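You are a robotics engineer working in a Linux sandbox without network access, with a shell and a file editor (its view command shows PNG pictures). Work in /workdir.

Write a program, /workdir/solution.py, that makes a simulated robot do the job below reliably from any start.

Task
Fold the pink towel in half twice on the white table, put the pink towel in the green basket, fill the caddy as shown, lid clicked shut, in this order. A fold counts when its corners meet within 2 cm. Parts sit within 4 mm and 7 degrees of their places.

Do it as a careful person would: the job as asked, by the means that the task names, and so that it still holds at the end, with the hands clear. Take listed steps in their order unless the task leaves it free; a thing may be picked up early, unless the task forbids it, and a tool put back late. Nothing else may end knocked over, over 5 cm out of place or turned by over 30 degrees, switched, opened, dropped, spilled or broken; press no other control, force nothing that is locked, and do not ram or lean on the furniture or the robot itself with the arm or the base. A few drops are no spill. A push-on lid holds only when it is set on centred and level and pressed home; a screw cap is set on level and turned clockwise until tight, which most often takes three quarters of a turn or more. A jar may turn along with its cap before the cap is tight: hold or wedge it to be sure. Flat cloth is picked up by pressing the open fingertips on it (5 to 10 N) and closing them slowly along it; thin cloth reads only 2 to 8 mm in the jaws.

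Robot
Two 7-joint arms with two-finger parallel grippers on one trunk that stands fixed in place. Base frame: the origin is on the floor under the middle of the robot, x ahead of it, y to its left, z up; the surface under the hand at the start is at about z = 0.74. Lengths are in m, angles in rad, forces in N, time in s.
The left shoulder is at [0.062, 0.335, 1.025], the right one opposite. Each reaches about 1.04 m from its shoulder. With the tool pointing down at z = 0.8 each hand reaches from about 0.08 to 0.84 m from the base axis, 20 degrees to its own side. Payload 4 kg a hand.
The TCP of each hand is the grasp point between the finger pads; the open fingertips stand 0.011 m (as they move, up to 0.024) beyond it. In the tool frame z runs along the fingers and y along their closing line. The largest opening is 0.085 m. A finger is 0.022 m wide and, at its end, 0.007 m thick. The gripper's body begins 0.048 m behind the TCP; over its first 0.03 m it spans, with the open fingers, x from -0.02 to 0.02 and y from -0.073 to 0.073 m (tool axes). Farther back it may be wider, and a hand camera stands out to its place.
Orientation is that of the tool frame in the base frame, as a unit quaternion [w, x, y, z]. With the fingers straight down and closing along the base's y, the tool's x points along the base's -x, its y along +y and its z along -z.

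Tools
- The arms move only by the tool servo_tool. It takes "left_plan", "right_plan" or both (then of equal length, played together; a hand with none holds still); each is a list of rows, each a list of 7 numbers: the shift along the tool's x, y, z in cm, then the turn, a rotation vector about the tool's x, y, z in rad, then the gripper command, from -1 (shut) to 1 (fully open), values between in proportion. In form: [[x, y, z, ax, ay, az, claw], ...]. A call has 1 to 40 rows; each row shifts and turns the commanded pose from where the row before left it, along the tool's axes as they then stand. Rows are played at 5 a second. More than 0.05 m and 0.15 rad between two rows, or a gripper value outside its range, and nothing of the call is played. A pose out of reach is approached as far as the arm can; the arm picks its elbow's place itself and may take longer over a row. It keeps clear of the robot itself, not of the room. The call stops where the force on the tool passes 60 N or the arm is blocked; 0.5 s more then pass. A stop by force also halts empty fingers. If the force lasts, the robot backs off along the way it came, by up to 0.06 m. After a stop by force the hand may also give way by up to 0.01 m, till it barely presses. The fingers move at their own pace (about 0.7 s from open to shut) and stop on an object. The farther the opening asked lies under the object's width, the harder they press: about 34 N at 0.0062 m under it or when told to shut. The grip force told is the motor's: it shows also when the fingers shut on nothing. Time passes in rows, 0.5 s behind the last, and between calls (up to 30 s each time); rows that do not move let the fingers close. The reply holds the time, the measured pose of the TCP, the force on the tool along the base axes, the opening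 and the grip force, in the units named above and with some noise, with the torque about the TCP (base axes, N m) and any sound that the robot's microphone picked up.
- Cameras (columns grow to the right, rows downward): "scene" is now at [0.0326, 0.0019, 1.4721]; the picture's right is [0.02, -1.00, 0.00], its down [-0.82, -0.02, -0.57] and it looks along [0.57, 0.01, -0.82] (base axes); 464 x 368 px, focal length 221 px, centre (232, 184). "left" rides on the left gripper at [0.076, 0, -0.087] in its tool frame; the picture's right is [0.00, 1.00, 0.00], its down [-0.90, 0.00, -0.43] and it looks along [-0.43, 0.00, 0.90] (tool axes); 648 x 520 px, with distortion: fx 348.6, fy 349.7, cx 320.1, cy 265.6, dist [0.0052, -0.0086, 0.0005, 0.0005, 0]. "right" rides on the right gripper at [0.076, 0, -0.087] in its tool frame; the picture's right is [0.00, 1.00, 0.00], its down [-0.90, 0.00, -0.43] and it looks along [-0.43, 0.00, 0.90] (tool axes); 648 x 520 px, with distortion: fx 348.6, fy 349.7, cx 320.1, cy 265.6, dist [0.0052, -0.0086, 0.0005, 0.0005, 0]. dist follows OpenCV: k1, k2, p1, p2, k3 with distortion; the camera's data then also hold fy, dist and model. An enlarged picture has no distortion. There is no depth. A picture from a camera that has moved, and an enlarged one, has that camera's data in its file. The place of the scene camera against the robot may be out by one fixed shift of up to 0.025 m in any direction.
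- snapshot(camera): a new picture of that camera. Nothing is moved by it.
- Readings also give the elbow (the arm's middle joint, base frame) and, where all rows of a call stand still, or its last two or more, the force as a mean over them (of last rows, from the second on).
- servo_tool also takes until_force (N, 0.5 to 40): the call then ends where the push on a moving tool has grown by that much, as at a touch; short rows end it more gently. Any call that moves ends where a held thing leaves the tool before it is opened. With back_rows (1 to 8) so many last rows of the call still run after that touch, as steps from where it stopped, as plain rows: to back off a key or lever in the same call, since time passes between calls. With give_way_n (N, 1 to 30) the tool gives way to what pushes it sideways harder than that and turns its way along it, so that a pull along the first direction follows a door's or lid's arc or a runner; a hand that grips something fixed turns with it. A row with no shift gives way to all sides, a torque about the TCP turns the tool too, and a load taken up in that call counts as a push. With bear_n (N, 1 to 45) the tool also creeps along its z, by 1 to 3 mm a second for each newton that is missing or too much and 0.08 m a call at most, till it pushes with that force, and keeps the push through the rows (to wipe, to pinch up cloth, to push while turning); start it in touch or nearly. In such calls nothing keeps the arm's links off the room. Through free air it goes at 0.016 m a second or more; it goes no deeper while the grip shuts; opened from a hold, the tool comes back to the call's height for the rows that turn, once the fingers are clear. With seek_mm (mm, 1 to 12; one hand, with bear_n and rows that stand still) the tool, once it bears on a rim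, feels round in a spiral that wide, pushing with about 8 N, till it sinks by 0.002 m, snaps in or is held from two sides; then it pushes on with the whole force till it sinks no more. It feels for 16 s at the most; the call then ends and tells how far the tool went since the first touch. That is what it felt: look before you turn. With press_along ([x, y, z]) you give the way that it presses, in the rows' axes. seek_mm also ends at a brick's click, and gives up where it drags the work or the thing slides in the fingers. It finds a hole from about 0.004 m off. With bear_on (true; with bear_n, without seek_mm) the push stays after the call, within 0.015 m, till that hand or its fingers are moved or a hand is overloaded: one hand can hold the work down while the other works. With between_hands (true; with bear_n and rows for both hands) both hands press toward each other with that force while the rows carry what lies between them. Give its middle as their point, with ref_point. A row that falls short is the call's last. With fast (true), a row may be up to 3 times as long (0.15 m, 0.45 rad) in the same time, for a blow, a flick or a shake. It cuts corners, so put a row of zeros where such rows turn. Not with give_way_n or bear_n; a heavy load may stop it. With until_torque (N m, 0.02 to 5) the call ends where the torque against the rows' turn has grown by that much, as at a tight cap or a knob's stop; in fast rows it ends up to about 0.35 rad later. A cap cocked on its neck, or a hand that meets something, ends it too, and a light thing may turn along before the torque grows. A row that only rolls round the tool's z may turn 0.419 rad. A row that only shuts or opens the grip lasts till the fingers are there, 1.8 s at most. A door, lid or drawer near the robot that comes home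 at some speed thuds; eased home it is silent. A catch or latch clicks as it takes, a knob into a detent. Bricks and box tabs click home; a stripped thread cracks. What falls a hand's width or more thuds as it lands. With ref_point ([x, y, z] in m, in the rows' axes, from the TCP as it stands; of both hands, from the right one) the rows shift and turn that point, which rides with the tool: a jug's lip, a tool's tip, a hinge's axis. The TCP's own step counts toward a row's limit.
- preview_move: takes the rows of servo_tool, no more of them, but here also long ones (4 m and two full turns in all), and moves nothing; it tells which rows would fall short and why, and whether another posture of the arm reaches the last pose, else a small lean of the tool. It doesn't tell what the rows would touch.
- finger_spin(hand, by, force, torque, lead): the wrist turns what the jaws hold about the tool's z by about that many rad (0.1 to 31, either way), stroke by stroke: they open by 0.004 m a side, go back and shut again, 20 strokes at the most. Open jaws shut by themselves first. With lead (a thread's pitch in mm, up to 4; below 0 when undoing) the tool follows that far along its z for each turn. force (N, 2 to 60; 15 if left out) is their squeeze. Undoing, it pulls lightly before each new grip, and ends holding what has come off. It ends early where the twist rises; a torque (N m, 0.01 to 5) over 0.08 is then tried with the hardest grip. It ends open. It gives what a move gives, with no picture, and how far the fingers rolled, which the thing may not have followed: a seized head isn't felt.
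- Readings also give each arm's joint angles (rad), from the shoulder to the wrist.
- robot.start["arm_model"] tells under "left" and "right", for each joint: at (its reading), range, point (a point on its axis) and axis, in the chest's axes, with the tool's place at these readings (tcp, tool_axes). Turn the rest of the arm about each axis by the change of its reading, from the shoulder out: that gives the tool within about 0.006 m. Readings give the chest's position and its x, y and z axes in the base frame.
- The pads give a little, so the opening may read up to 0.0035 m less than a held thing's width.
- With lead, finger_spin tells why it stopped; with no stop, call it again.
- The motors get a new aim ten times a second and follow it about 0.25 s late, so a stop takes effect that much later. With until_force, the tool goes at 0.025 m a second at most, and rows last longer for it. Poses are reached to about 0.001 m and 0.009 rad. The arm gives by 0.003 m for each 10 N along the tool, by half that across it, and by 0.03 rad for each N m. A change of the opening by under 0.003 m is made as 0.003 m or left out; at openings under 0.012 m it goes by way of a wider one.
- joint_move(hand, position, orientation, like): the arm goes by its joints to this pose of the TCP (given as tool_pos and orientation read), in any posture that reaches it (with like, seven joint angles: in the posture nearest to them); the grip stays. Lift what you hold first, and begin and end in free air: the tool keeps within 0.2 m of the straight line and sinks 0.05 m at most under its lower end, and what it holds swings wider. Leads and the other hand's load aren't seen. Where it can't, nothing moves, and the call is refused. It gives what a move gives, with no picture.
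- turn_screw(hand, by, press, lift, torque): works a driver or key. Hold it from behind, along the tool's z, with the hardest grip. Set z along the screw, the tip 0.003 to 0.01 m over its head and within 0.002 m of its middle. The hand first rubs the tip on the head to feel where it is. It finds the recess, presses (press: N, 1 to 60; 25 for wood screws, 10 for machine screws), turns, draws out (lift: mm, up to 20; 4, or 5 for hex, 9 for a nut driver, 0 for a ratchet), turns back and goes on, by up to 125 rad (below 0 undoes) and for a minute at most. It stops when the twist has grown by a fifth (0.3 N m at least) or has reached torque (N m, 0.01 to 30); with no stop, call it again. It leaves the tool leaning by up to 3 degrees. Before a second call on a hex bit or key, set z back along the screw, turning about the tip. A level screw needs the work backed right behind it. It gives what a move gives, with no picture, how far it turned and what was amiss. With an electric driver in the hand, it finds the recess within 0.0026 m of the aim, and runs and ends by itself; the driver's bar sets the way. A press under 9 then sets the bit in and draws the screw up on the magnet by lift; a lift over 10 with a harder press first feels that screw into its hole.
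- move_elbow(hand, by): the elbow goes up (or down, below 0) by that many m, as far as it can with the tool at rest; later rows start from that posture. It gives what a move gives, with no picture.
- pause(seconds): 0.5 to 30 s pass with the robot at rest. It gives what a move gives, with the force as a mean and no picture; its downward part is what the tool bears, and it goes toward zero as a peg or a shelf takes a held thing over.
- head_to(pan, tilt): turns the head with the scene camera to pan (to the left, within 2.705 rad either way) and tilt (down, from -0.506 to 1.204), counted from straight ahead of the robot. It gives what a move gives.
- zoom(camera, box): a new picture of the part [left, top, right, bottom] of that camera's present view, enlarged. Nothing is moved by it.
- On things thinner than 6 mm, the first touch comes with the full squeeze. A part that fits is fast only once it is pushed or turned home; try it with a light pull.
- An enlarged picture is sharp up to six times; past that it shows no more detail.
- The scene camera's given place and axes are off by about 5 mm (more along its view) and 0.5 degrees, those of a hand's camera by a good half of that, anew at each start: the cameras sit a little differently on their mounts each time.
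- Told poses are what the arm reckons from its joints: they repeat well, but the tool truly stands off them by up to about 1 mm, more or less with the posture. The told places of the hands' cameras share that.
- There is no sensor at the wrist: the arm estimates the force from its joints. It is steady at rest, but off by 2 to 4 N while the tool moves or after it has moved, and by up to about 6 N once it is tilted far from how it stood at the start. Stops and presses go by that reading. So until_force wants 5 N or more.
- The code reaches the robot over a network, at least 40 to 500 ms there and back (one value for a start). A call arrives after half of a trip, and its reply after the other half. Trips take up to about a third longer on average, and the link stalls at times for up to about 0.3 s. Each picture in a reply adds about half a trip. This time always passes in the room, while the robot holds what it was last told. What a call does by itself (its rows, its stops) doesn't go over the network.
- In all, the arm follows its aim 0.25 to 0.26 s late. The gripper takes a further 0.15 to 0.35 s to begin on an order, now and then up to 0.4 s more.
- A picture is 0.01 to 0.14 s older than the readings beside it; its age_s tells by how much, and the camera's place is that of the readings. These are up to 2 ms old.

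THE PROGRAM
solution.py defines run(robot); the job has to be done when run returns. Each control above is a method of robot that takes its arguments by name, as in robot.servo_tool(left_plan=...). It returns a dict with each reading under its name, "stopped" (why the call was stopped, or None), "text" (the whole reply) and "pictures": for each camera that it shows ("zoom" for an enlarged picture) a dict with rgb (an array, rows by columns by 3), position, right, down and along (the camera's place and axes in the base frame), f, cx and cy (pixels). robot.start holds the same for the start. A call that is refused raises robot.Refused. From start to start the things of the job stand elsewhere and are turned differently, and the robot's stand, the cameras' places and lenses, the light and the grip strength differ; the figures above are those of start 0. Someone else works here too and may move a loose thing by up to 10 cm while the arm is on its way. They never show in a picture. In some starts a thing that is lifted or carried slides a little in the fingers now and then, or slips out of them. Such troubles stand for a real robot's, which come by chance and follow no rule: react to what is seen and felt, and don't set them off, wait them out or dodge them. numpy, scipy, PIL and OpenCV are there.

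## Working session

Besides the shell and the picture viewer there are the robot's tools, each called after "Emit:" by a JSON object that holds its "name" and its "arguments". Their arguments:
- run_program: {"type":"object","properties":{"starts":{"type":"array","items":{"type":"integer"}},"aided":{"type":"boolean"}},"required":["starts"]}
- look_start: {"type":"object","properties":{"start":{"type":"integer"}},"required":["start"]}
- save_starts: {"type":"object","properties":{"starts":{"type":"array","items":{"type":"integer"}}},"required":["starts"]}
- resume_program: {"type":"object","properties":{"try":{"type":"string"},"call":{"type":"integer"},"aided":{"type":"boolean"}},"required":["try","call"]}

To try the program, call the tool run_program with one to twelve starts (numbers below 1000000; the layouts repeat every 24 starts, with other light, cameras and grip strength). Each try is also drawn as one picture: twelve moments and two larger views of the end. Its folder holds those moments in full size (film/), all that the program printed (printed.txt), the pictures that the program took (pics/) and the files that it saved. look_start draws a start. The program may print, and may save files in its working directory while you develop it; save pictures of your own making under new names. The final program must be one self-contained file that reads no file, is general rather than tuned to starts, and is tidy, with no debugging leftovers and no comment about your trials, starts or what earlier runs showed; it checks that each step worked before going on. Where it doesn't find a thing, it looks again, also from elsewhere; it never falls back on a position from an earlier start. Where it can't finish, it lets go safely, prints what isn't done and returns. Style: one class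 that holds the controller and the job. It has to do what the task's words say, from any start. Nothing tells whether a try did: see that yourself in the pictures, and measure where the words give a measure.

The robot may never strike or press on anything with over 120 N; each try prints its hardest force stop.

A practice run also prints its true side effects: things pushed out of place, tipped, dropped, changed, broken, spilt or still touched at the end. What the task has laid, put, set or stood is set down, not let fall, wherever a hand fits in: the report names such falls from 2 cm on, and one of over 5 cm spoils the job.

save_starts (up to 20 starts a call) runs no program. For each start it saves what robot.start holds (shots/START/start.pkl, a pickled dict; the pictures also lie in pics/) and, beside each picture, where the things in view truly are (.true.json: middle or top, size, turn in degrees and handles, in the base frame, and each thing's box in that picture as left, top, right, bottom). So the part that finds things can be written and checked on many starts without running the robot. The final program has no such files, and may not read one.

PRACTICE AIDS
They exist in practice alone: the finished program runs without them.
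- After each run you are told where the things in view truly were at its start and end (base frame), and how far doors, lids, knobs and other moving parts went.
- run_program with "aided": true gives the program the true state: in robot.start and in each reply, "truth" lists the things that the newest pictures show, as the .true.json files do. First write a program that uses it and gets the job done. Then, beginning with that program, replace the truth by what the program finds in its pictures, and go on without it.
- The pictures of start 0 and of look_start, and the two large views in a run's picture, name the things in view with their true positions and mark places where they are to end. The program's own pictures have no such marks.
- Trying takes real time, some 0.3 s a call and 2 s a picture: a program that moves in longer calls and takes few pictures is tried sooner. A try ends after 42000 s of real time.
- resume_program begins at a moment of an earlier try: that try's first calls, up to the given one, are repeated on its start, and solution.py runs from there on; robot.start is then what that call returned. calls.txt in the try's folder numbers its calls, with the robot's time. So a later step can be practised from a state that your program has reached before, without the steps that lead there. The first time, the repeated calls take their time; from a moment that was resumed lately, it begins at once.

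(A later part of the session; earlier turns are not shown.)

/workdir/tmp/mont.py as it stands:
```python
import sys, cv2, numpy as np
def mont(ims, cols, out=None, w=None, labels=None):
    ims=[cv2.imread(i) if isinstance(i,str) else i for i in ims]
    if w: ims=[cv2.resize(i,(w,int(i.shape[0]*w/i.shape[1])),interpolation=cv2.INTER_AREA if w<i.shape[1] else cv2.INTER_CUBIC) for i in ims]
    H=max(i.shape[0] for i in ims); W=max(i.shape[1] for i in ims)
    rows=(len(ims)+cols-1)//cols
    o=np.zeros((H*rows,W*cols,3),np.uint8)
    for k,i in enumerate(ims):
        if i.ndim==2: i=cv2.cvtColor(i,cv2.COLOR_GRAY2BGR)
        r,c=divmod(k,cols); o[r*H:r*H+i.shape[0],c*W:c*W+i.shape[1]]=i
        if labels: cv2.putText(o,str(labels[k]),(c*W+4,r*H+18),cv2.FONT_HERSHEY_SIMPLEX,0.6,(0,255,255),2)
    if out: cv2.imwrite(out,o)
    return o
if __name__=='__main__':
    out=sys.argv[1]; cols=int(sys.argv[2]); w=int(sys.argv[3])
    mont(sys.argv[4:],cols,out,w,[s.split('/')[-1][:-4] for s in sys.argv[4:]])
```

View /workdir/tmp/m.png

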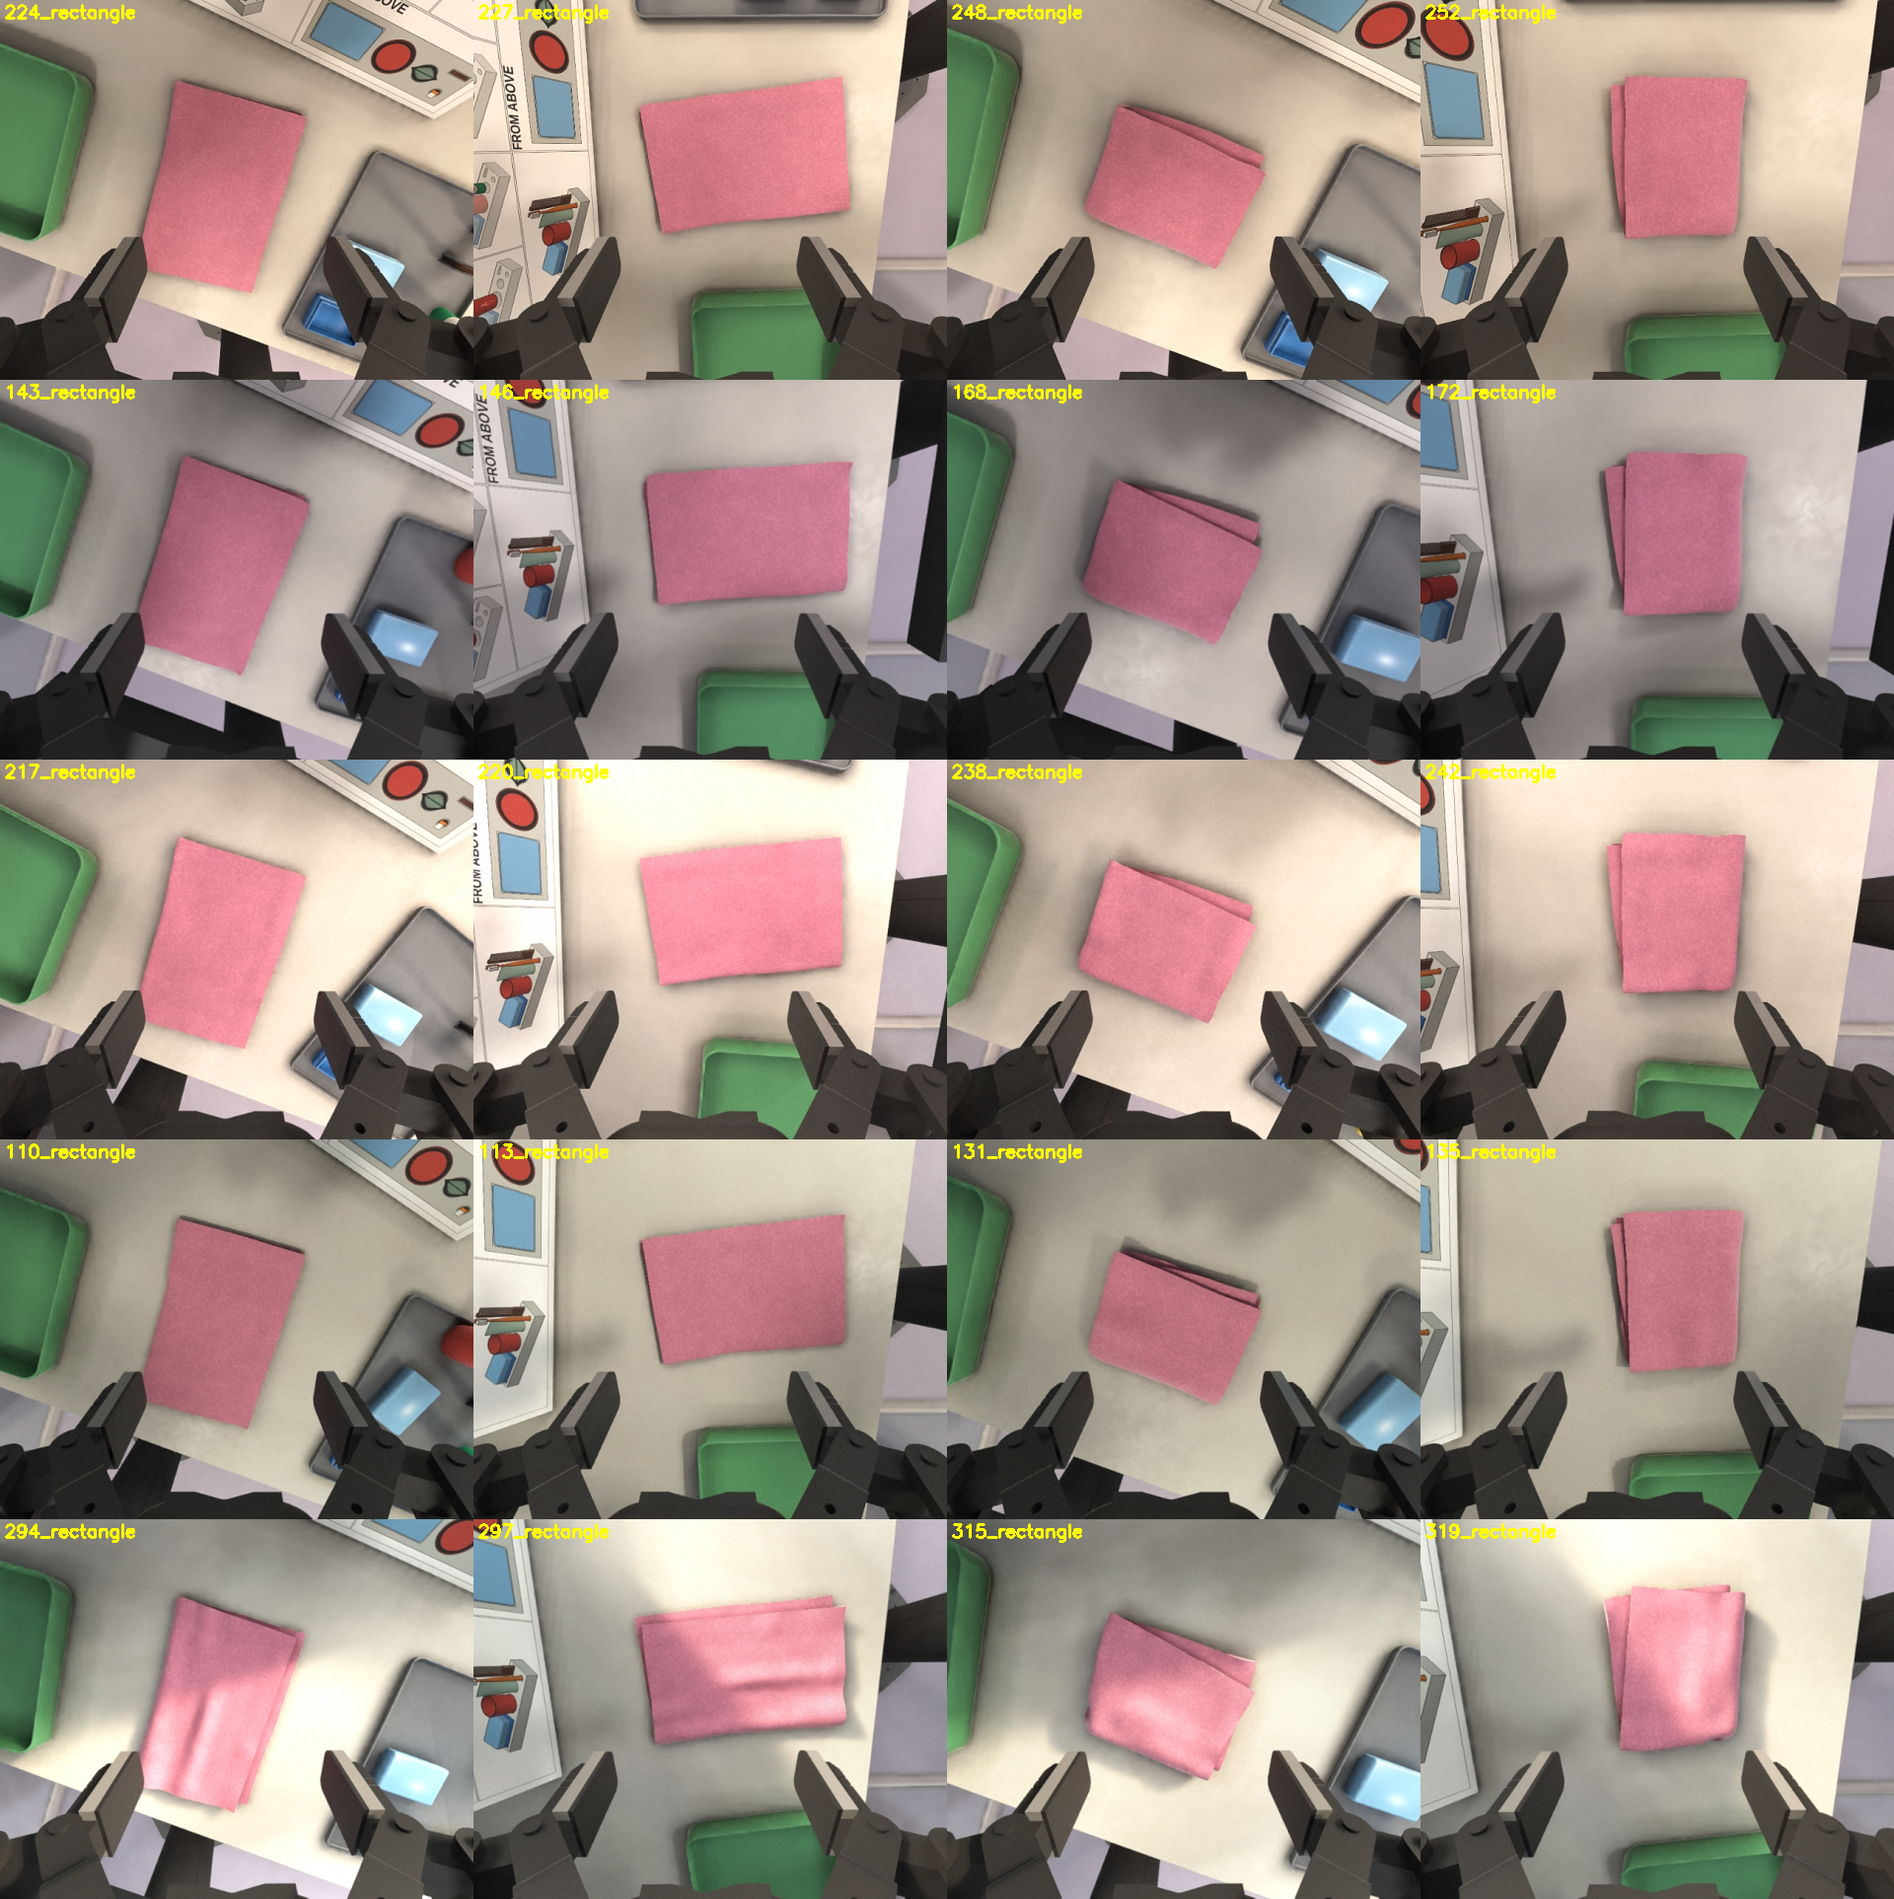

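```bash
cd /workdir; ls -t dev | head -12; cat dev/t7.py; grep -n -i "squeeze\|loose\|light" dev/t*.py | head; tail -5 runs/072_start21/calls.txt; grep -h '##' runs/06[89]*/log.txt runs/070*/log.txt | cut -c1-200
```

```text
dbg.py
h12.py
t7.py
t6.py
t5.py
tw.py
t4.py
t3.py
h11.py
t2.py
t1.py
dr2.py
def run(robot):
    s=Dev(robot); state21(s); s.snap(); name_corners(s); report(s,'fold1')
    lay=s.lay_down; carry=s.carry
    def carry2(w,*a):
        carry(w,*a)
        if len(w)==1: s.call('pause',seconds=0.5); reach(s,'leant')
    def lay2(plan):
        reach(s,'hang'); s.carry=carry2; lay(plan); s.carry=carry
    s.lay_down=lay2
    def go():
        middle=s.in_lane(FIRST_FOLD.end+0.072); s.turn_round(middle)
        try: corners=s.rectangle(middle,HALVED)
        finally: report(s,'fold1')
        rect_err(s,corners,'rect')
        s.fold(SECOND_FOLD,corners)
        try: corners=s.rectangle(s.in_lane(SECOND_FOLD.end+0.05),QUARTERED)
        finally: pairs(s,'fold2',False)
        c=s.check_corners(corner_at(corners,2),0.02)
    guarded(s,go)
173 456.5 s snapshot
174 458.0 s servo_tool
175 460.0 s joint_move
176 461.6 s servo_tool
177 461.9 s snapshot
[8 264s r59]  ## flat [0.402 0.118 0.749] [0.728 0.108 0.743] [0.726 -0.151 0.749] [0.391 -0.125 0.747]
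[8 264s r59]  ## rect seen-true [-10 -6] [2 1] [1 2] [-2 -21] sides [338 258 338 258]
[17 295s r255]  ## hang gap 0.0044 lean 0.01 A [-4 48 -152] D-A [9 -8 -2] C-B [16 -11 2] B-A [-4 -253 0]
[20 304s r398]  ## leant gap 0.004 lean 1.55 A [4 49 -151] D-A [11 -8 6] C-B [17 -9 9] B-A [-2 -254 -3]
[22 309s r486]  ## down gap 0.004 lean 0.71 A [150 49 -11] D-A [5 -8 4] C-B [0 -9 12] B-A [1 -255 0]
[33 344s r614]  ## fold1 D-A [5 -8 4] C-B [0 -9 12] AB 255
[33 344s r614]  ## rect seen-true [6 -3] [1 5] [3 1] [3 -8] sides [175 260 175 260]
[41 364s r792]  ## hang gap 0.0084 lean 0.02 A [48 22 -109] D-A [-12 4 14] C-B [11 -17 10] B-A [3 -15 3]
[2 225s r4]  ## fold1 D-A [0 -6 8] C-B [-7 9 12] AB 259
[10 244s r322]  ## hang gap 0.0092 ADCB [-83 10 -96] [-79 20 -84] [-86 -17 -83] [-82 4 -95] A-D 11 B-C 6 C-D 3
[14 255s r574]  ## down gap 0.0083 A [91 97 -4] A-D [13 11 -10]=17 B-C [11 6 5]=13 B-A [6 -11 -3]=13 C-D [8 -6 -18]=10 spread 19
[24 290s r753]  ## fold2 gap 0.0852 A [18 60 -169] A-D [13 11 -11]=17 B-C [9 6 4]=11 B-A [4 -11 -3]=12 C-D [8 -6 -18]=10 spread 18
[2 345s r6]  ## fold1 D-A [5 -8 4] C-B [0 -9 12] AB 255
[10 365s r290]  ## hang gap 0.0097 ADCB [58 4 -111] [67 9 -100] [68 -46 -96] [63 -16 -108] A-D 6 B-C 2 C-D 4
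[23 413s r667]  ## fold2 gap 0.0853 A [42 -99 -172] A-D [14 10 -6]=17 B-C [22 -58 0]=62 B-A [-9 -10 -3]=13 C-D [-17 58 -9]=60 spread 62
[32 434s r928]   ## pinched gap 0.0155 A [42 -23 4] A-D [21 8 -18]=22 B-C [35 -46 11]=58 B-A [-15 -18 -5]=23 C-D [-29 36 -34]=46 spread 58
[34 441s r1038]   ## carried gap 0.0145 A [43 -21 3] A-D [17 7 -19]=18 B-C [42 -34 6]=54 B-A [-12 -15 -16]=19 C-D [-37 26 -41]=45 spread 57
[36 444s r1092]   ## down gap 0.0145 A [43 -21 4] A-D [18 7 -18]=19 B-C [43 -35 8]=55 B-A [-12 -17 -10]=21 C-D [-37 25 -36]=45 spread 58
[43 461s r1239]  ## basket gap 0.0853 A [87 -23 -151] A-D [12 13 -5]=18 B-C [59 -11 1]=60 B-A [-7 -13 -2]=15 C-D [-54 11 -8]=55 spread 66
```

```bash
cd /workdir; for s in 18 17 0 22 19 2; do echo == $s; grep -E 'in_hand (brush|comb)|check_seat (brush|comb)' runs/073_start$s/log.txt | cut -c1-200 | awk '/check_seat/{print p; print $0} {if($0~/in_hand/)p=$0}'; done; for r in 026_start1 033_start4 033_start20; do grep -E 'FINAL (brush|comb)|check_seat (brush|comb)' runs/$r/log.txt | cut -c1-150; done; F=""; for s in 18 17 0 22 19 2; do F="$F $(ls runs/073_start$s/my/*.png | tail -1)"; done; python3 tmp/mont.py tmp/m.png 3 640 $F
```

```text
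== 18
[509 1126s r5675]    in_hand comb held [-0.0011 0.0006 0.1426]  gap 0.006 err[0.5 0.7 -1.6] yaw0 tilt0.4/0 | caddy err[-0.2 1.7 0] yaw0 tilt0.0/0 | foot 0.004385
[512 1130s r5689]   check_seat comb err[-0.3 0.8 0] yaw0 tilt0.0/0
[539 1174s r5836]    in_hand brush held [-0.0014 -0.0003 0.1699]  gap 0.0108 err[0 0.5 -1.3] yaw0 tilt0.6/1 | caddy err[1.6 1.6 0] yaw0 tilt0.0/0 | foot 0.004734
[542 1177s r5853]   check_seat brush err[9 -0.9 0] yaw0 tilt0.0/5
== 17
[405 822s r4306]    in_hand comb held [-0.0008 0 0.1394]  gap 0.0059 err[0.4 -0.3 1.7] yaw0 tilt0.8/1 | caddy err[-0.2 -0.8 0] yaw-0 tilt0.0/0 | foot 0.007698
[408 825s r4316]   check_seat comb err[-1.8 0.1 0] yaw-0 tilt0.0/1
[435 862s r4440]    in_hand brush held [-0.0012 0.0006 0.1707]  gap 0.0109 err[-0.4 -0.9 -0.8] yaw1 tilt0.7/1 | caddy err[1.6 -0.8 0] yaw-0 tilt0.0/0 | foot 0.005212
[438 865s r4453]   check_seat brush err[11.5 3 1] yaw1 tilt0.0/8
== 0
[489 1137s r6067]    in_hand comb held [-0.0004 -0.0012 0.1409]  gap 0.006 err[-1 0.4 -0.9] yaw-0 tilt0.7/1 | caddy err[-1.1 1.2 0] yaw0 tilt0.0/0 | foot 0.005067
[492 1140s r6084]   check_seat comb err[0.9 0.2 0] yaw0 tilt0.0/2
[519 1185s r6248]    in_hand brush held [-0.0009 -0.0005 0.1708]  gap 0.0108 err[-0.3 0.5 -0.8] yaw0 tilt0.5/1 | caddy err[1 0.8 0] yaw-0 tilt0.0/0 | foot 0.005249
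[522 1189s r6265]   check_seat brush err[5.4 -0.4 0] yaw-0 tilt0.0/3
== 22
[490 957s r4534]    in_hand comb held [-0.0071 0.0001 0.1484]  gap 0.006 err[0.5 -5.8 -5.8] yaw-0 tilt0.7/1 | caddy err[0.5 1.2 0] yaw1 tilt0.0/0 | foot 0.0001657
[493 960s r4550]   check_seat comb err[-1.3 0 0] yaw-0 tilt0.0/1
[520 1010s r4693]    in_hand brush held [0.0002 -0.0008 0.1727]  gap 0.0109 err[1 0.3 0.4] yaw-0 tilt0.6/0 | caddy err[2.6 0.5 0] yaw1 tilt0.0/0 | foot 0.006381
[523 1014s r4706]   check_seat brush err[7.5 1.3 0] yaw-0 tilt0.0/3
== 19
[488 1156s r7335]    in_hand comb held [-0.0013 0 0.141]  gap 0.006 err[-0.2 0 -1] yaw0 tilt0.8/1 | caddy err[-0.2 0.9 0] yaw0 tilt0.0/0 | foot 0.005049
[491 1160s r7344]   check_seat comb err[-2.5 -0 0] yaw0 tilt0.0/1
[530 1220s r7499]    in_hand brush held [-0.0005 -0.0004 0.1692]  gap 0.0108 err[-0.4 0.1 -0.1] yaw-2 tilt0.6/1 | caddy err[1.3 0.8 0] yaw0 tilt0.0/0 | foot 0.005945
[533 1224s r7512]   check_seat brush err[5.6 1.4 0] yaw-2 tilt0.0/2
== 2
[497 1102s r6703]    in_hand comb held [0.0003 -0.0007 0.1423]  gap 0.006 err[-0.3 -1.9 -1.8] yaw-1 tilt0.8/1 | caddy err[-0.2 -0.4 0] yaw0 tilt0.0/0 | foot 0.004234
[500 1105s r6717]   check_seat comb err[-2 -2.3 0] yaw-1 tilt0.0/1
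[527 1154s r6866]    in_hand brush held [-0.0014 0.0008 0.1724]  gap 0.0108 err[-0.4 -1.2 -1.8] yaw-1 tilt0.9/1 | caddy err[1.6 -0.9 0] yaw0 tilt0.0/0 | foot 0.004252
[530 1158s r6879]   check_seat brush err[2.2 -1.2 0] yaw-1 tilt0.0/0
[256 463s r1215]   check_seat comb err[-1.5 -0.6 0] yaw0 tilt0.0/0
[298 527s r1398]   check_seat brush err[-1.2 0.8 0] yaw0 tilt0.0/0
[302 532s r1411]  FINAL comb err[-0.7 -1.7 0] yaw0 tilt0.0/0
[302 532s r1411]  FINAL brush err[-1.2 0.8 0] yaw0 tilt0.0/0
[510 887s r3822]   check_seat comb err[0.2 0.9 0] yaw0 tilt0.0/1
[540 939s r3963]   check_seat brush err[2.1 1.2 0] yaw-1 tilt0.0/1
[544 944s r3975]  FINAL comb err[1.5 1.1 0] yaw0 tilt0.0/0
[544 944s r3975]  FINAL brush err[2.1 1.2 0] yaw-1 tilt0.0/1
[391 724s r3611]   check_seat comb err[-3.1 -1.4 0] yaw0 tilt0.0/1
[421 774s r3735]   check_seat brush err[2 -1 0] yaw-0 tilt0.0/0
[425 779s r3746]  FINAL comb err[-0.5 -1.7 0] yaw-0 tilt0.0/1
[425 779s r3746]  FINAL brush err[2 -1 0] yaw-0 tilt0.0/0
```

View /workdir/runs/073_start17/film.png

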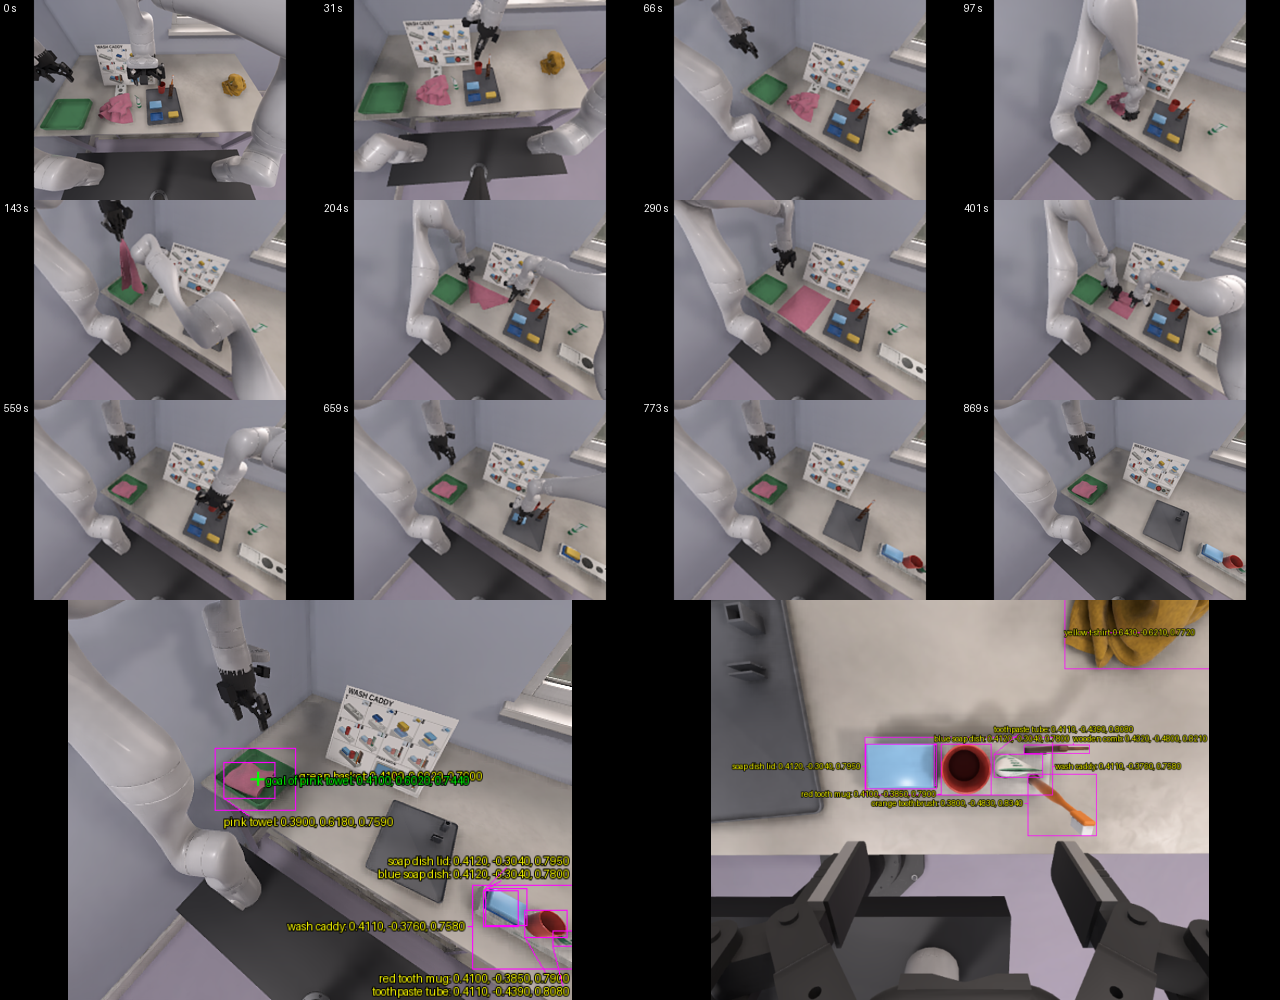

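```bash
cd /workdir; cat src/b1_view.py src/b3_see.py; cat tmp/lib.py
```

```text
def camera_axes(picture):
    return np.array([picture["right"], picture["down"], picture["along"]], float)


def lens(picture):
    matrix = np.array([[picture["f"], 0, picture["cx"]], [0, picture.get("fy", picture["f"]), picture["cy"]], [0, 0, 1]])
    return matrix, np.array(picture.get("dist", [0.0] * 5), float)


def project(picture, points):
    """Pixels of points of the base frame; what lies behind the camera falls far outside the picture."""
    local = (np.asarray(points, float) - picture["position"]) @ camera_axes(picture).T
    matrix, (k1, k2, p1, p2, k3) = lens(picture)
    x, y = (np.clip(local[..., i] / np.maximum(local[..., 2], 1e-4), -2, 2) for i in (0, 1))
    r2 = x * x + y * y
    radial = 1 + r2 * (k1 + r2 * (k2 + r2 * k3))
    x, y = (x * radial + 2 * p1 * x * y + p2 * (r2 + 2 * x * x), y * radial + p1 * (r2 + 2 * y * y) + 2 * p2 * x * y)
    pixels = np.stack([x * matrix[0, 0] + matrix[0, 2], y * matrix[1, 1] + matrix[1, 2]], -1)
    pixels[(local[..., 2] < 0.01) | (r2 > 3)] = -1e4
    return pixels


def rays(picture, pixels):
    flat = cv2.undistortPoints(np.asarray(pixels, float).reshape(-1, 1, 2), *lens(picture)).reshape(-1, 2)
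    return np.column_stack([flat, np.ones(len(flat))]) @ camera_axes(picture)


def on_plane(picture, pixels, z):
    lines = rays(picture, pixels)
    return picture["position"] + lines * ((z - picture["position"][2]) / np.minimum(lines[:, 2], -1e-3))[:, None]


def sample(image, pixels, outside=0):
    """The image's values at pixels (rows by columns by 2)."""
    pixels = np.asarray(pixels, np.float32)
    return cv2.remap(image, pixels[..., 0], pixels[..., 1], cv2.INTER_LINEAR, borderValue=(outside,) * 3)


def remounted(picture, mount):
    """The picture with its camera shifted and turned, in the camera's own axes."""
    axes = camera_axes(picture)
    right, down, along = turn(mount[3:]) @ axes
    return {**picture, "position": picture["position"] + mount[:3] @ axes, "right": right, "down": down, "along": along}


def prepared(picture):
    """The picture, smoothed and with the light's colour taken out, and with nothing hidden yet."""
    raw = cv2.GaussianBlur(picture["rgb"].astype(np.float32), (0, 0), 0.8)
    some = raw[::4, ::4].reshape(-1, 3)
    grey = some[(some.max(1) > 70) & (some.max(1) < 250) & (some.min(1) > 0.68 * some.max(1))]
    cast = np.median(grey / grey.mean(1, keepdims=True), 0) if len(grey) > 100 else np.ones(3)
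    burnt = np.clip((raw - 235) / 18, 0, 1)
    balanced = np.minimum(raw / cast + burnt * np.maximum(raw - raw / cast, 0), 255).astype(np.float32)
    return {**picture, "position": np.array(picture["position"], float), "smooth": raw, "tints": {},
            "hsv": cv2.cvtColor(balanced / 255, cv2.COLOR_RGB2HSV), "open": np.ones(raw.shape[:2], np.float32)}


def tint(picture, colour):
    """How surely each pixel has a colour, from 0 to 1."""
    if colour not in picture["tints"]:
        first, last, palest, deepest = COLOURS[colour]
        hue, saturation, value = np.moveaxis(picture["hsv"], 2, 0)
        off = np.abs(wrap(hue - (first + last) / 2, 360)) - (last - first) / 2
        palest = palest * (1 - 0.55 * np.clip((value - 0.94) / 0.05, 0, 1))
        margin = np.minimum.reduce([-off / 5, (saturation - palest) / 0.08, (deepest - saturation) / 0.08,
                                    (saturation * value - 0.035) / 0.03])
        picture["tints"][colour] = np.clip(0.5 + margin, 0, 1).astype(np.float32)
    return picture["tints"][colour]


def placed(pose, points):
    return pose[0] + np.asarray(points, float) @ pose[1].T


def composed(pose, other):
    return placed(pose, other[0]), pose[1] @ other[1]


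def inverse(pose):
    return -pose[0] @ pose[1], pose[1].T


def standing(xy, z, yaw):
    return at(xy, z), turn([0, 0, yaw])


def shadow(picture, bodies, margin=0):
    """The pixels that convex bodies (points of the base frame) cover."""
    mask = np.zeros(picture["open"].shape, np.uint8)
    for body in bodies:
        pixels = project(picture, body)
        pixels = pixels[pixels[:, 0] > -5000]
        if len(pixels) > 2:
            hull = cv2.convexHull(np.round(pixels * 8).astype(np.int32))
            cv2.fillConvexPoly(mask, hull, 1, shift=3)
            if margin:
                cv2.polylines(mask, [hull], True, 1, 2 * margin, shift=3)
    return mask > 0


def hidden(picture, bodies, margin=4):
    return {**picture, "open": picture["open"] * ~shadow(picture, bodies, margin)}


def fingertip(opening):
    """How far the fingertips stand beyond the TCP."""
    return 0.011 + 0.92 * (math.sqrt(0.05714 ** 2 - (opening / 2 - 0.0049) ** 2) - 0.04304)


def block(xs, ys, zs):
    return np.array([(x, y, z) for x in xs for y in ys for z in zs], float)


def fingers(opening):
    """The gripper as convex bodies in the tool frame."""
    inner, tip = opening / 2, fingertip(opening)
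    bodies = [block((-0.02, 0.02), (-0.04, 0.04), (-0.11, -0.069))]
    for side in (1, -1):
        bodies.append(block((-0.0115, 0.0115), (side * inner, side * (inner + 0.0145)), (tip - 0.04, tip)))
        bodies.append(np.vstack([block((-0.014, 0.014), (side * inner, side * (inner + 0.03)), [tip - 0.045]),
                                 block((-0.02, 0.02), (side * 0.006, side * 0.075), [-0.085]),
                                 block((-0.014, 0.014), [side * (inner + 0.038)], [tip - 0.07])]))
    return bodies


def lattice(middle, half, cell):
    """The points of a level grid; its first index runs along x."""
    steps = [np.arange(-h, h + cell / 2, cell) for h in np.broadcast_to(half, 2)]
    return np.stack(np.meshgrid(middle[0] + steps[0], middle[1] + steps[1], indexing="ij"), -1)


def laid_out(picture, image, grid, z):
    """An image's values where the grid's points lie at a height."""
    return sample(image, project(picture, np.dstack([grid, np.full(grid.shape[:2], z)])))


def best_votes(grid, yaws, ballots, count):
    """The best places and yaws; ballots(yaw) gives maps over the grid, each with the offset at which it is read."""
    cell = grid[1, 0, 0] - grid[0, 0, 0]
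    rows, columns = grid.shape[:2]
    best, best_yaw = np.full((rows, columns), -np.inf), np.zeros((rows, columns))
    for yaw in yaws:
        total = np.zeros((rows, columns), np.float32)
        for image, offset in ballots(yaw):
            i, j = (int(round(v / cell)) for v in offset[:2])
            if abs(i) < rows and abs(j) < columns:
                total[max(-i, 0):rows - max(i, 0), max(-j, 0):columns - max(j, 0)] += \
                    image[max(i, 0):rows - max(-i, 0), max(j, 0):columns - max(-j, 0)]
        best_yaw[total > best] = yaw
        best = np.maximum(best, total)
    found = []
    for _ in range(count):
        peak = np.unravel_index(np.argmax(cv2.GaussianBlur(best, (0, 0), 0.6)), best.shape)
        found.append((grid[peak], best_yaw[peak], best[peak]))
        best = np.where(np.linalg.norm(grid - grid[peak], axis=2) < 0.025, 0, best)
    return found


def strongest_steps(picture, pixels, normals, reach, weigh):
    """For each pixel, how far along its normal the picture has an edge, and whether it has one at all."""
    steps = np.arange(-reach - 3, reach + 3.1, 0.5)
    lines = pixels[:, None] + steps[:, None] * normals[:, None]
    values = sample(picture["smooth"], lines)
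    slope = np.linalg.norm(np.gradient(values, axis=1), axis=2)
    seen = ndimage.minimum_filter1d(sample(picture["open"], lines), 9, axis=1) > 0.99
    score = weigh(lines, values, slope) * seen * (slope >= ndimage.maximum_filter1d(slope, 3, axis=1))
    peak = 6 + np.argmax((score * np.exp(-0.7 * (steps / reach) ** 2))[:, 6:-6], axis=1)
    index = np.arange(len(pixels))
    before, here, after = (slope[index, peak + k] for k in (-1, 0, 1))
    fraction = np.clip((after - before) / np.maximum(2 * (2 * here - before - after), 1e-6), -0.5, 0.5)
    return steps[peak] + 0.5 * fraction, score[index, peak] > 1, seen[:, len(steps) // 2]


def part_matches(part, picture, pose, reach):
    """Points on the part's outline, their normals in the picture, and where the picture has that edge."""
    points, normals = [], []
    for piece in part.pieces:
        pixels = project(picture, placed(pose, piece))
        ring = cv2.convexHull(pixels.astype(np.float32), returnPoints=False)[:, 0]
        sides = np.roll(pixels[ring], -1, 0) - pixels[ring]
        lengths = np.linalg.norm(sides, axis=1)
        ends = np.cumsum(lengths)
        along = np.linspace(0, ends[-1], int(np.clip(ends[-1] / 4, 12, 160)), endpoint=False)
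        side = np.minimum(np.searchsorted(ends, along, side="right"), len(ring) - 1)
        share = ((ends[side] - along) / np.maximum(lengths[side], 1e-6))[:, None]
        points.append(share * piece[ring[side]] + (1 - share) * piece[np.roll(ring, -1)[side]])
        normals.append(sides[side, ::-1] * [1, -1] / np.maximum(lengths[side, None], 1e-6))
    points, normals = np.vstack(points), np.vstack(normals)
    pixels = project(picture, placed(pose, points))

    def weigh(lines, values, slope):
        own = sample(tint(picture, part.colour), lines)
        return slope * np.clip(np.roll(own, 4, 1) - np.roll(own, -5, 1) - 0.25, 0, 1)

    off, found, seen = strongest_steps(picture, pixels, normals, reach, weigh)
    free = placed(pose, points)[:, 2] > (TABLE_Z + 0.046) * abs(part.nestle)
    return points, normals, pixels + off[:, None] * normals, found & free, seen & free


def caddy_matches(picture, pose, reach):
    """Points on the edges of the caddy's top, their normals in the picture, and where the picture has that edge."""
    points, ways, hole = CADDY_EDGES
    pixels = project(picture, placed(pose, points))
    sides = project(picture, placed(pose, points + 0.001 * np.cross(UP, ways))) - pixels
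    normals = sides[:, ::-1] * [-1, 1] / np.maximum(np.linalg.norm(sides, axis=1, keepdims=True), 1e-6)

    def weigh(lines, values, slope):
        light = np.log(values.mean(2) + 20)
        fall = np.roll(light, 2, 1) - np.roll(light, -2, 1)
        _, saturation, value = np.moveaxis(sample(picture["hsv"], lines), 2, 0)
        plain = ndimage.maximum_filter1d(saturation * np.minimum(value / 0.4, 1), 11, axis=1) < 0.3
        return plain * np.sqrt(np.clip(np.where(hole[:, None], fall, np.abs(fall)) / 0.03, 0, 9))

    off, found, seen = strongest_steps(picture, pixels, normals, reach, weigh)
    return points, normals, pixels + off[:, None] * normals, found, seen


def fitted(pictures, matches, pose, doubt, pivot=None, mount_doubt=(0,) * 6, reaches=(10, 6, 3, 3)):
    """Moves a body till its edges lie on those of the pictures.

    doubt is how far the body may be off in each of three shifts and three turns about the pivot (a pose), and
    mount_doubt the same for the camera on its mount. Gives the pose, the mount, the share of the edge points in
    view that fit, and their number.
    """
    centre, frame = pivot or (pose[0], np.eye(3))
    doubt = np.array([*doubt, *mount_doubt], float)
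    free = doubt > 0

    def guess(values):
        change = np.zeros(12)
        change[free] = values * doubt[free]
        swing = turn(frame @ change[3:6])
        return ((centre + frame @ change[:3] + swing @ (pose[0] - centre), swing @ pose[1]), change[6:],
                [remounted(picture, change[6:]) for picture in pictures] if free[6:].any() else pictures)

    def misses(values, edges):
        moved, _, views = guess(values)
        return np.concatenate([np.sum((project(view, placed(moved, points[found])) - pixels[found]) * normals[found], 1)
                               for view, (points, normals, pixels, found, _) in zip(views, edges)])

    values = np.zeros(free.sum())
    for reach in reaches:
        moved, _, views = guess(values)
        edges = [matches(view, moved, reach) for view in views]
        for _ in range(4):
            miss = misses(values, edges)
            slopes = np.column_stack([(misses(values + 0.01 * step, edges) - miss) / 0.01 for step in np.eye(len(values))])
            weighted = slopes.T * 0.5 / (1 + (miss / (0.25 * reach)) ** 2)
            values = values - np.linalg.solve(weighted @ slopes + np.eye(len(values)), weighted @ miss + values)
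    good = int(np.sum(np.abs(misses(values, edges)) < 1.3))
    return (*guess(values)[:2], good / max(sum(edge[4].sum() for edge in edges), 1), good)


def part_fit(part, pictures, pose, doubt, **options):
    return fitted(pictures, lambda *arguments: part_matches(part, *arguments), pose, doubt, **options)


def likeness(part, pictures, pose):
    """How much more of the part's colour lies within its outline than just outside of it, from 0 to about 1."""
    inside, outside, area, rim = 0.0, 0.0, 0.0, 0.0
    for picture in pictures:
        bodies = [placed(pose, piece) for piece in part.pieces]
        body = shadow(picture, bodies) * picture["open"]
        ring = (shadow(picture, bodies, 7) & ~shadow(picture, bodies, 2)) * picture["open"]
        own = tint(picture, part.colour)
        inside, outside = inside + np.sum(body * own), outside + np.sum(ring * own)
        area, rim = area + body.sum(), rim + ring.sum()
    return min(inside / max(area, 150) / part.cover, 1.1) - 2 * outside / max(rim, 1)


def find_part(part, pictures, middle, half, foot=TRAY_Z, rest=np.eye(3)):
    """The pose of a part that stands (or rests as given) near a place, and how well the pictures bear it out."""
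    core = np.array(part.core) @ rest.T
    grid = lattice(middle, np.add(half, np.abs(core[:, :2]).max() + 0.01), 0.003)
    maps = {}
    for z in np.unique(core[:, 2].round(3)):
        seen = sum(laid_out(picture, picture["open"], grid, foot + z) for picture in pictures)
        own = sum(laid_out(picture, tint(picture, part.colour) * picture["open"], grid, foot + z) for picture in pictures)
        maps[z] = cv2.GaussianBlur((own / (seen + 0.3)).astype(np.float32), (0, 0), 0.7)
    span = 2 * math.pi if rest[2, 2] < 0.5 else math.pi * (part.turns > 0 and part is not PARTS["brush"])

    def ballots(yaw):
        return [(maps[point[2].round(3)], point) for point in core @ turn([0, 0, yaw]).T]

    sway = 0.02 if part.turns == 1 else 0.0
    found = [(None, 0.0)]
    for xy, yaw, votes in best_votes(grid, np.arange(0, span + 0.01, math.pi / 18), ballots, 4):
        if votes > 0.15 * len(core):
            pose = part_fit(part, pictures, (at(xy, foot), turn([0, 0, yaw]) @ rest),
                            (0.004, 0.004, 0.002, sway, sway, 0.2 * (span > 0)), reaches=(8, 5, 3))[0]
            found.append((pose, likeness(part, pictures, pose)))
    return max(found, key=lambda candidate: candidate[1])


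def find_caddy(pictures, middle, half, filled=()):
    """The pose of the caddy near a place, the share of its edge points in view that fit, and their number."""
    grid = lattice(middle, np.add(half, 0.13), 0.0025)
    falls = np.zeros((16, *grid.shape[:2]), np.float32)
    for picture in pictures:
        light = cv2.GaussianBlur(laid_out(picture, np.log(picture["smooth"].mean(2) + 20), grid, TABLE_Z + CADDY[2]),
                                 (0, 0), 0.6)
        plain = picture["open"] * (picture["hsv"][..., 1] * np.minimum(picture["hsv"][..., 2] / 0.4, 1) < 0.3)
        plain = cv2.erode(laid_out(picture, plain.astype(np.float32), grid, TABLE_Z + CADDY[2]), np.ones((3, 3))) > 0.9
        along_x, along_y = np.gradient(-light)
        strength = plain * np.minimum(np.hypot(along_x, along_y) / 0.05, 1)
        for k in range(16):
            falls[k] += strength * np.maximum(np.cos(np.arctan2(along_y, along_x) - k * math.pi / 8), 0) ** 8
    falls = np.array([cv2.dilate(fall, np.ones((3, 3))) for fall in falls / len(pictures)])
    either = 0.5 * np.maximum(falls, np.roll(falls, 8, 0))
    contents = [(8 * np.mean([laid_out(picture, tint(picture, part.colour), grid, TABLE_Z + part.seat + z)
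                              for picture in pictures], 0) / len(part.core), at(part.place, 0) + [x, y, 0])
                for part in (PARTS[key] for key in filled) for x, y, z in part.core]
    points, ways, hole = (values[::2] for values in CADDY_EDGES)

    def ballots(yaw):
        swing = turn([0, 0, yaw])
        bins = np.round((np.arctan2(ways[:, 1], ways[:, 0]) + yaw) * 8 / math.pi).astype(int) % 16
        return ([((falls if deep else either)[k], swing @ point) for point, k, deep in zip(points, bins, hole)]
                + [(image, swing @ point) for image, point in contents])

    found = []
    for xy, yaw, _ in best_votes(grid, np.radians(np.arange(0, 360, 3)), ballots, 3):
        pose = standing(xy, TABLE_Z, yaw)
        found.append(caddy_fit(pictures, pose, filled))
    return max(found, key=lambda candidate: candidate[1] * candidate[2])


def seated(part, caddy):
    return placed(caddy, at(part.place, part.seat)), caddy[1]


def caddy_fit(pictures, pose, filled=(), reaches=(8, 5, 3, 3)):
    contents = [placed(seated(PARTS[key], pose), piece) for key in filled for piece in PARTS[key].pieces]
    pose, _, share, count = fitted([hidden(picture, contents) for picture in pictures], caddy_matches, pose,
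                                   (0.005, 0.005, 0.0015, 0, 0, 0.05), reaches=reaches)
    return pose, share, count


import sys,glob,pickle,json,os
sys.path.insert(0,'/workdir/tmp')
src=''.join(open(f).read() for f in sorted(glob.glob('/workdir/src/[a-y]*_*.py')))
exec(compile(src,'src','exec'))
np.set_printoptions(precision=4,suppress=True,linewidth=200)
def load(n):
    n=n.rsplit('.',1)[0] if n.endswith(('.png','.pkl')) else n
    c,truth,poses,cam=pickle.load(open(n+'.pkl','rb')); c=dict(c); c['rgb']=np.ascontiguousarray(cv2.imread(n+'.png')[:,:,::-1]); return c,truth,poses,cam
def TT(truth,name):
    for t in truth or []:
        if t['name']==name and ('centre' in t or 'table' in name): return t
def save(n,rgb): cv2.imwrite(n,np.ascontiguousarray(rgb[:,:,::-1]) if rgb.ndim==3 else rgb)
def mont(ims,cols,w=None):
    ims=[np.dstack([i]*3) if i.ndim==2 else i for i in ims]
    if w: ims=[cv2.resize(i,(w,int(i.shape[0]*w/i.shape[1])),interpolation=cv2.INTER_AREA) for i in ims]
    H=max(i.shape[0] for i in ims); W=max(i.shape[1] for i in ims); rows=-(-len(ims)//cols); o=np.zeros((rows*H,cols*W,3),np.uint8)
    for k,i in enumerate(ims): o[k//cols*H:k//cols*H+i.shape[0],k%cols*W:k%cols*W+i.shape[1]]=i
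    return o
def label(im,t,y=14,c=(255,255,0)):
    im=np.ascontiguousarray(im); cv2.putText(im,str(t),(3,y),0,0.5,c,1,cv2.LINE_AA); return im
NAMES={'dish':'blue soap dish','soap':'yellow soap','lid':'soap dish lid','mug':'red tooth mug','tube':'toothpaste tube','comb':'wooden comb','brush':'orange toothbrush'}
_mv={}
def gap_at(n,hand):
    d=n.split('/my/')[0]; k=int(n.split('/my/')[1].split('_')[0])
    if d not in _mv:
        L=[]; f=open(d+'/moves.pkl','rb')
        while True:
            try: L.append(pickle.load(f))
            except EOFError: break
        _mv[d]=L
    return [m for m in _mv[d] if m[0]<k][-1][4][hand+'_opening']
def view(n,mount=None):
    p,truth,poses,cam=load(n); p=prepared(p if mount is None else remounted(p,mount)); p['truth']=truth; p['poses']=poses; p['file']=n
    if cam!='scene': p['gap']=gap_at(n,cam); p=hidden(p,[placed(poses[cam],b) for b in fingers(p['gap'])],5)
    return p
def tpose(truth,key):
    t=TT(truth,NAMES.get(key,'wash caddy'))
    if t is None: return None
    P=standing(t['centre'],t['foot_top_z'][0],math.radians(t['yaw']))
    return (placed(P,[0,0.0025,0]),P[1]) if key=='brush' else P
def draw(p,items):
    im=p['rgb'].copy(); im[p['open']<0.5]=im[p['open']<0.5]//2+np.array([60,0,60],np.uint8)
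    for key,pose in items:
        if pose is None: continue
        if key=='caddy':
            for u,v in project(p,placed(pose,CADDY_EDGES[0])): cv2.circle(im,(int(u*8),int(v*8)),6,(255,0,0),-1,cv2.LINE_AA,3)
        else:
            for pc in PARTS[key].pieces: cv2.polylines(im,[cv2.convexHull((project(p,placed(pose,pc))*8).astype(np.int32))],True,(0,255,255),1,cv2.LINE_AA,3)
    return im
def yaw_of(pose): return heading(pose[1][:,0])
```

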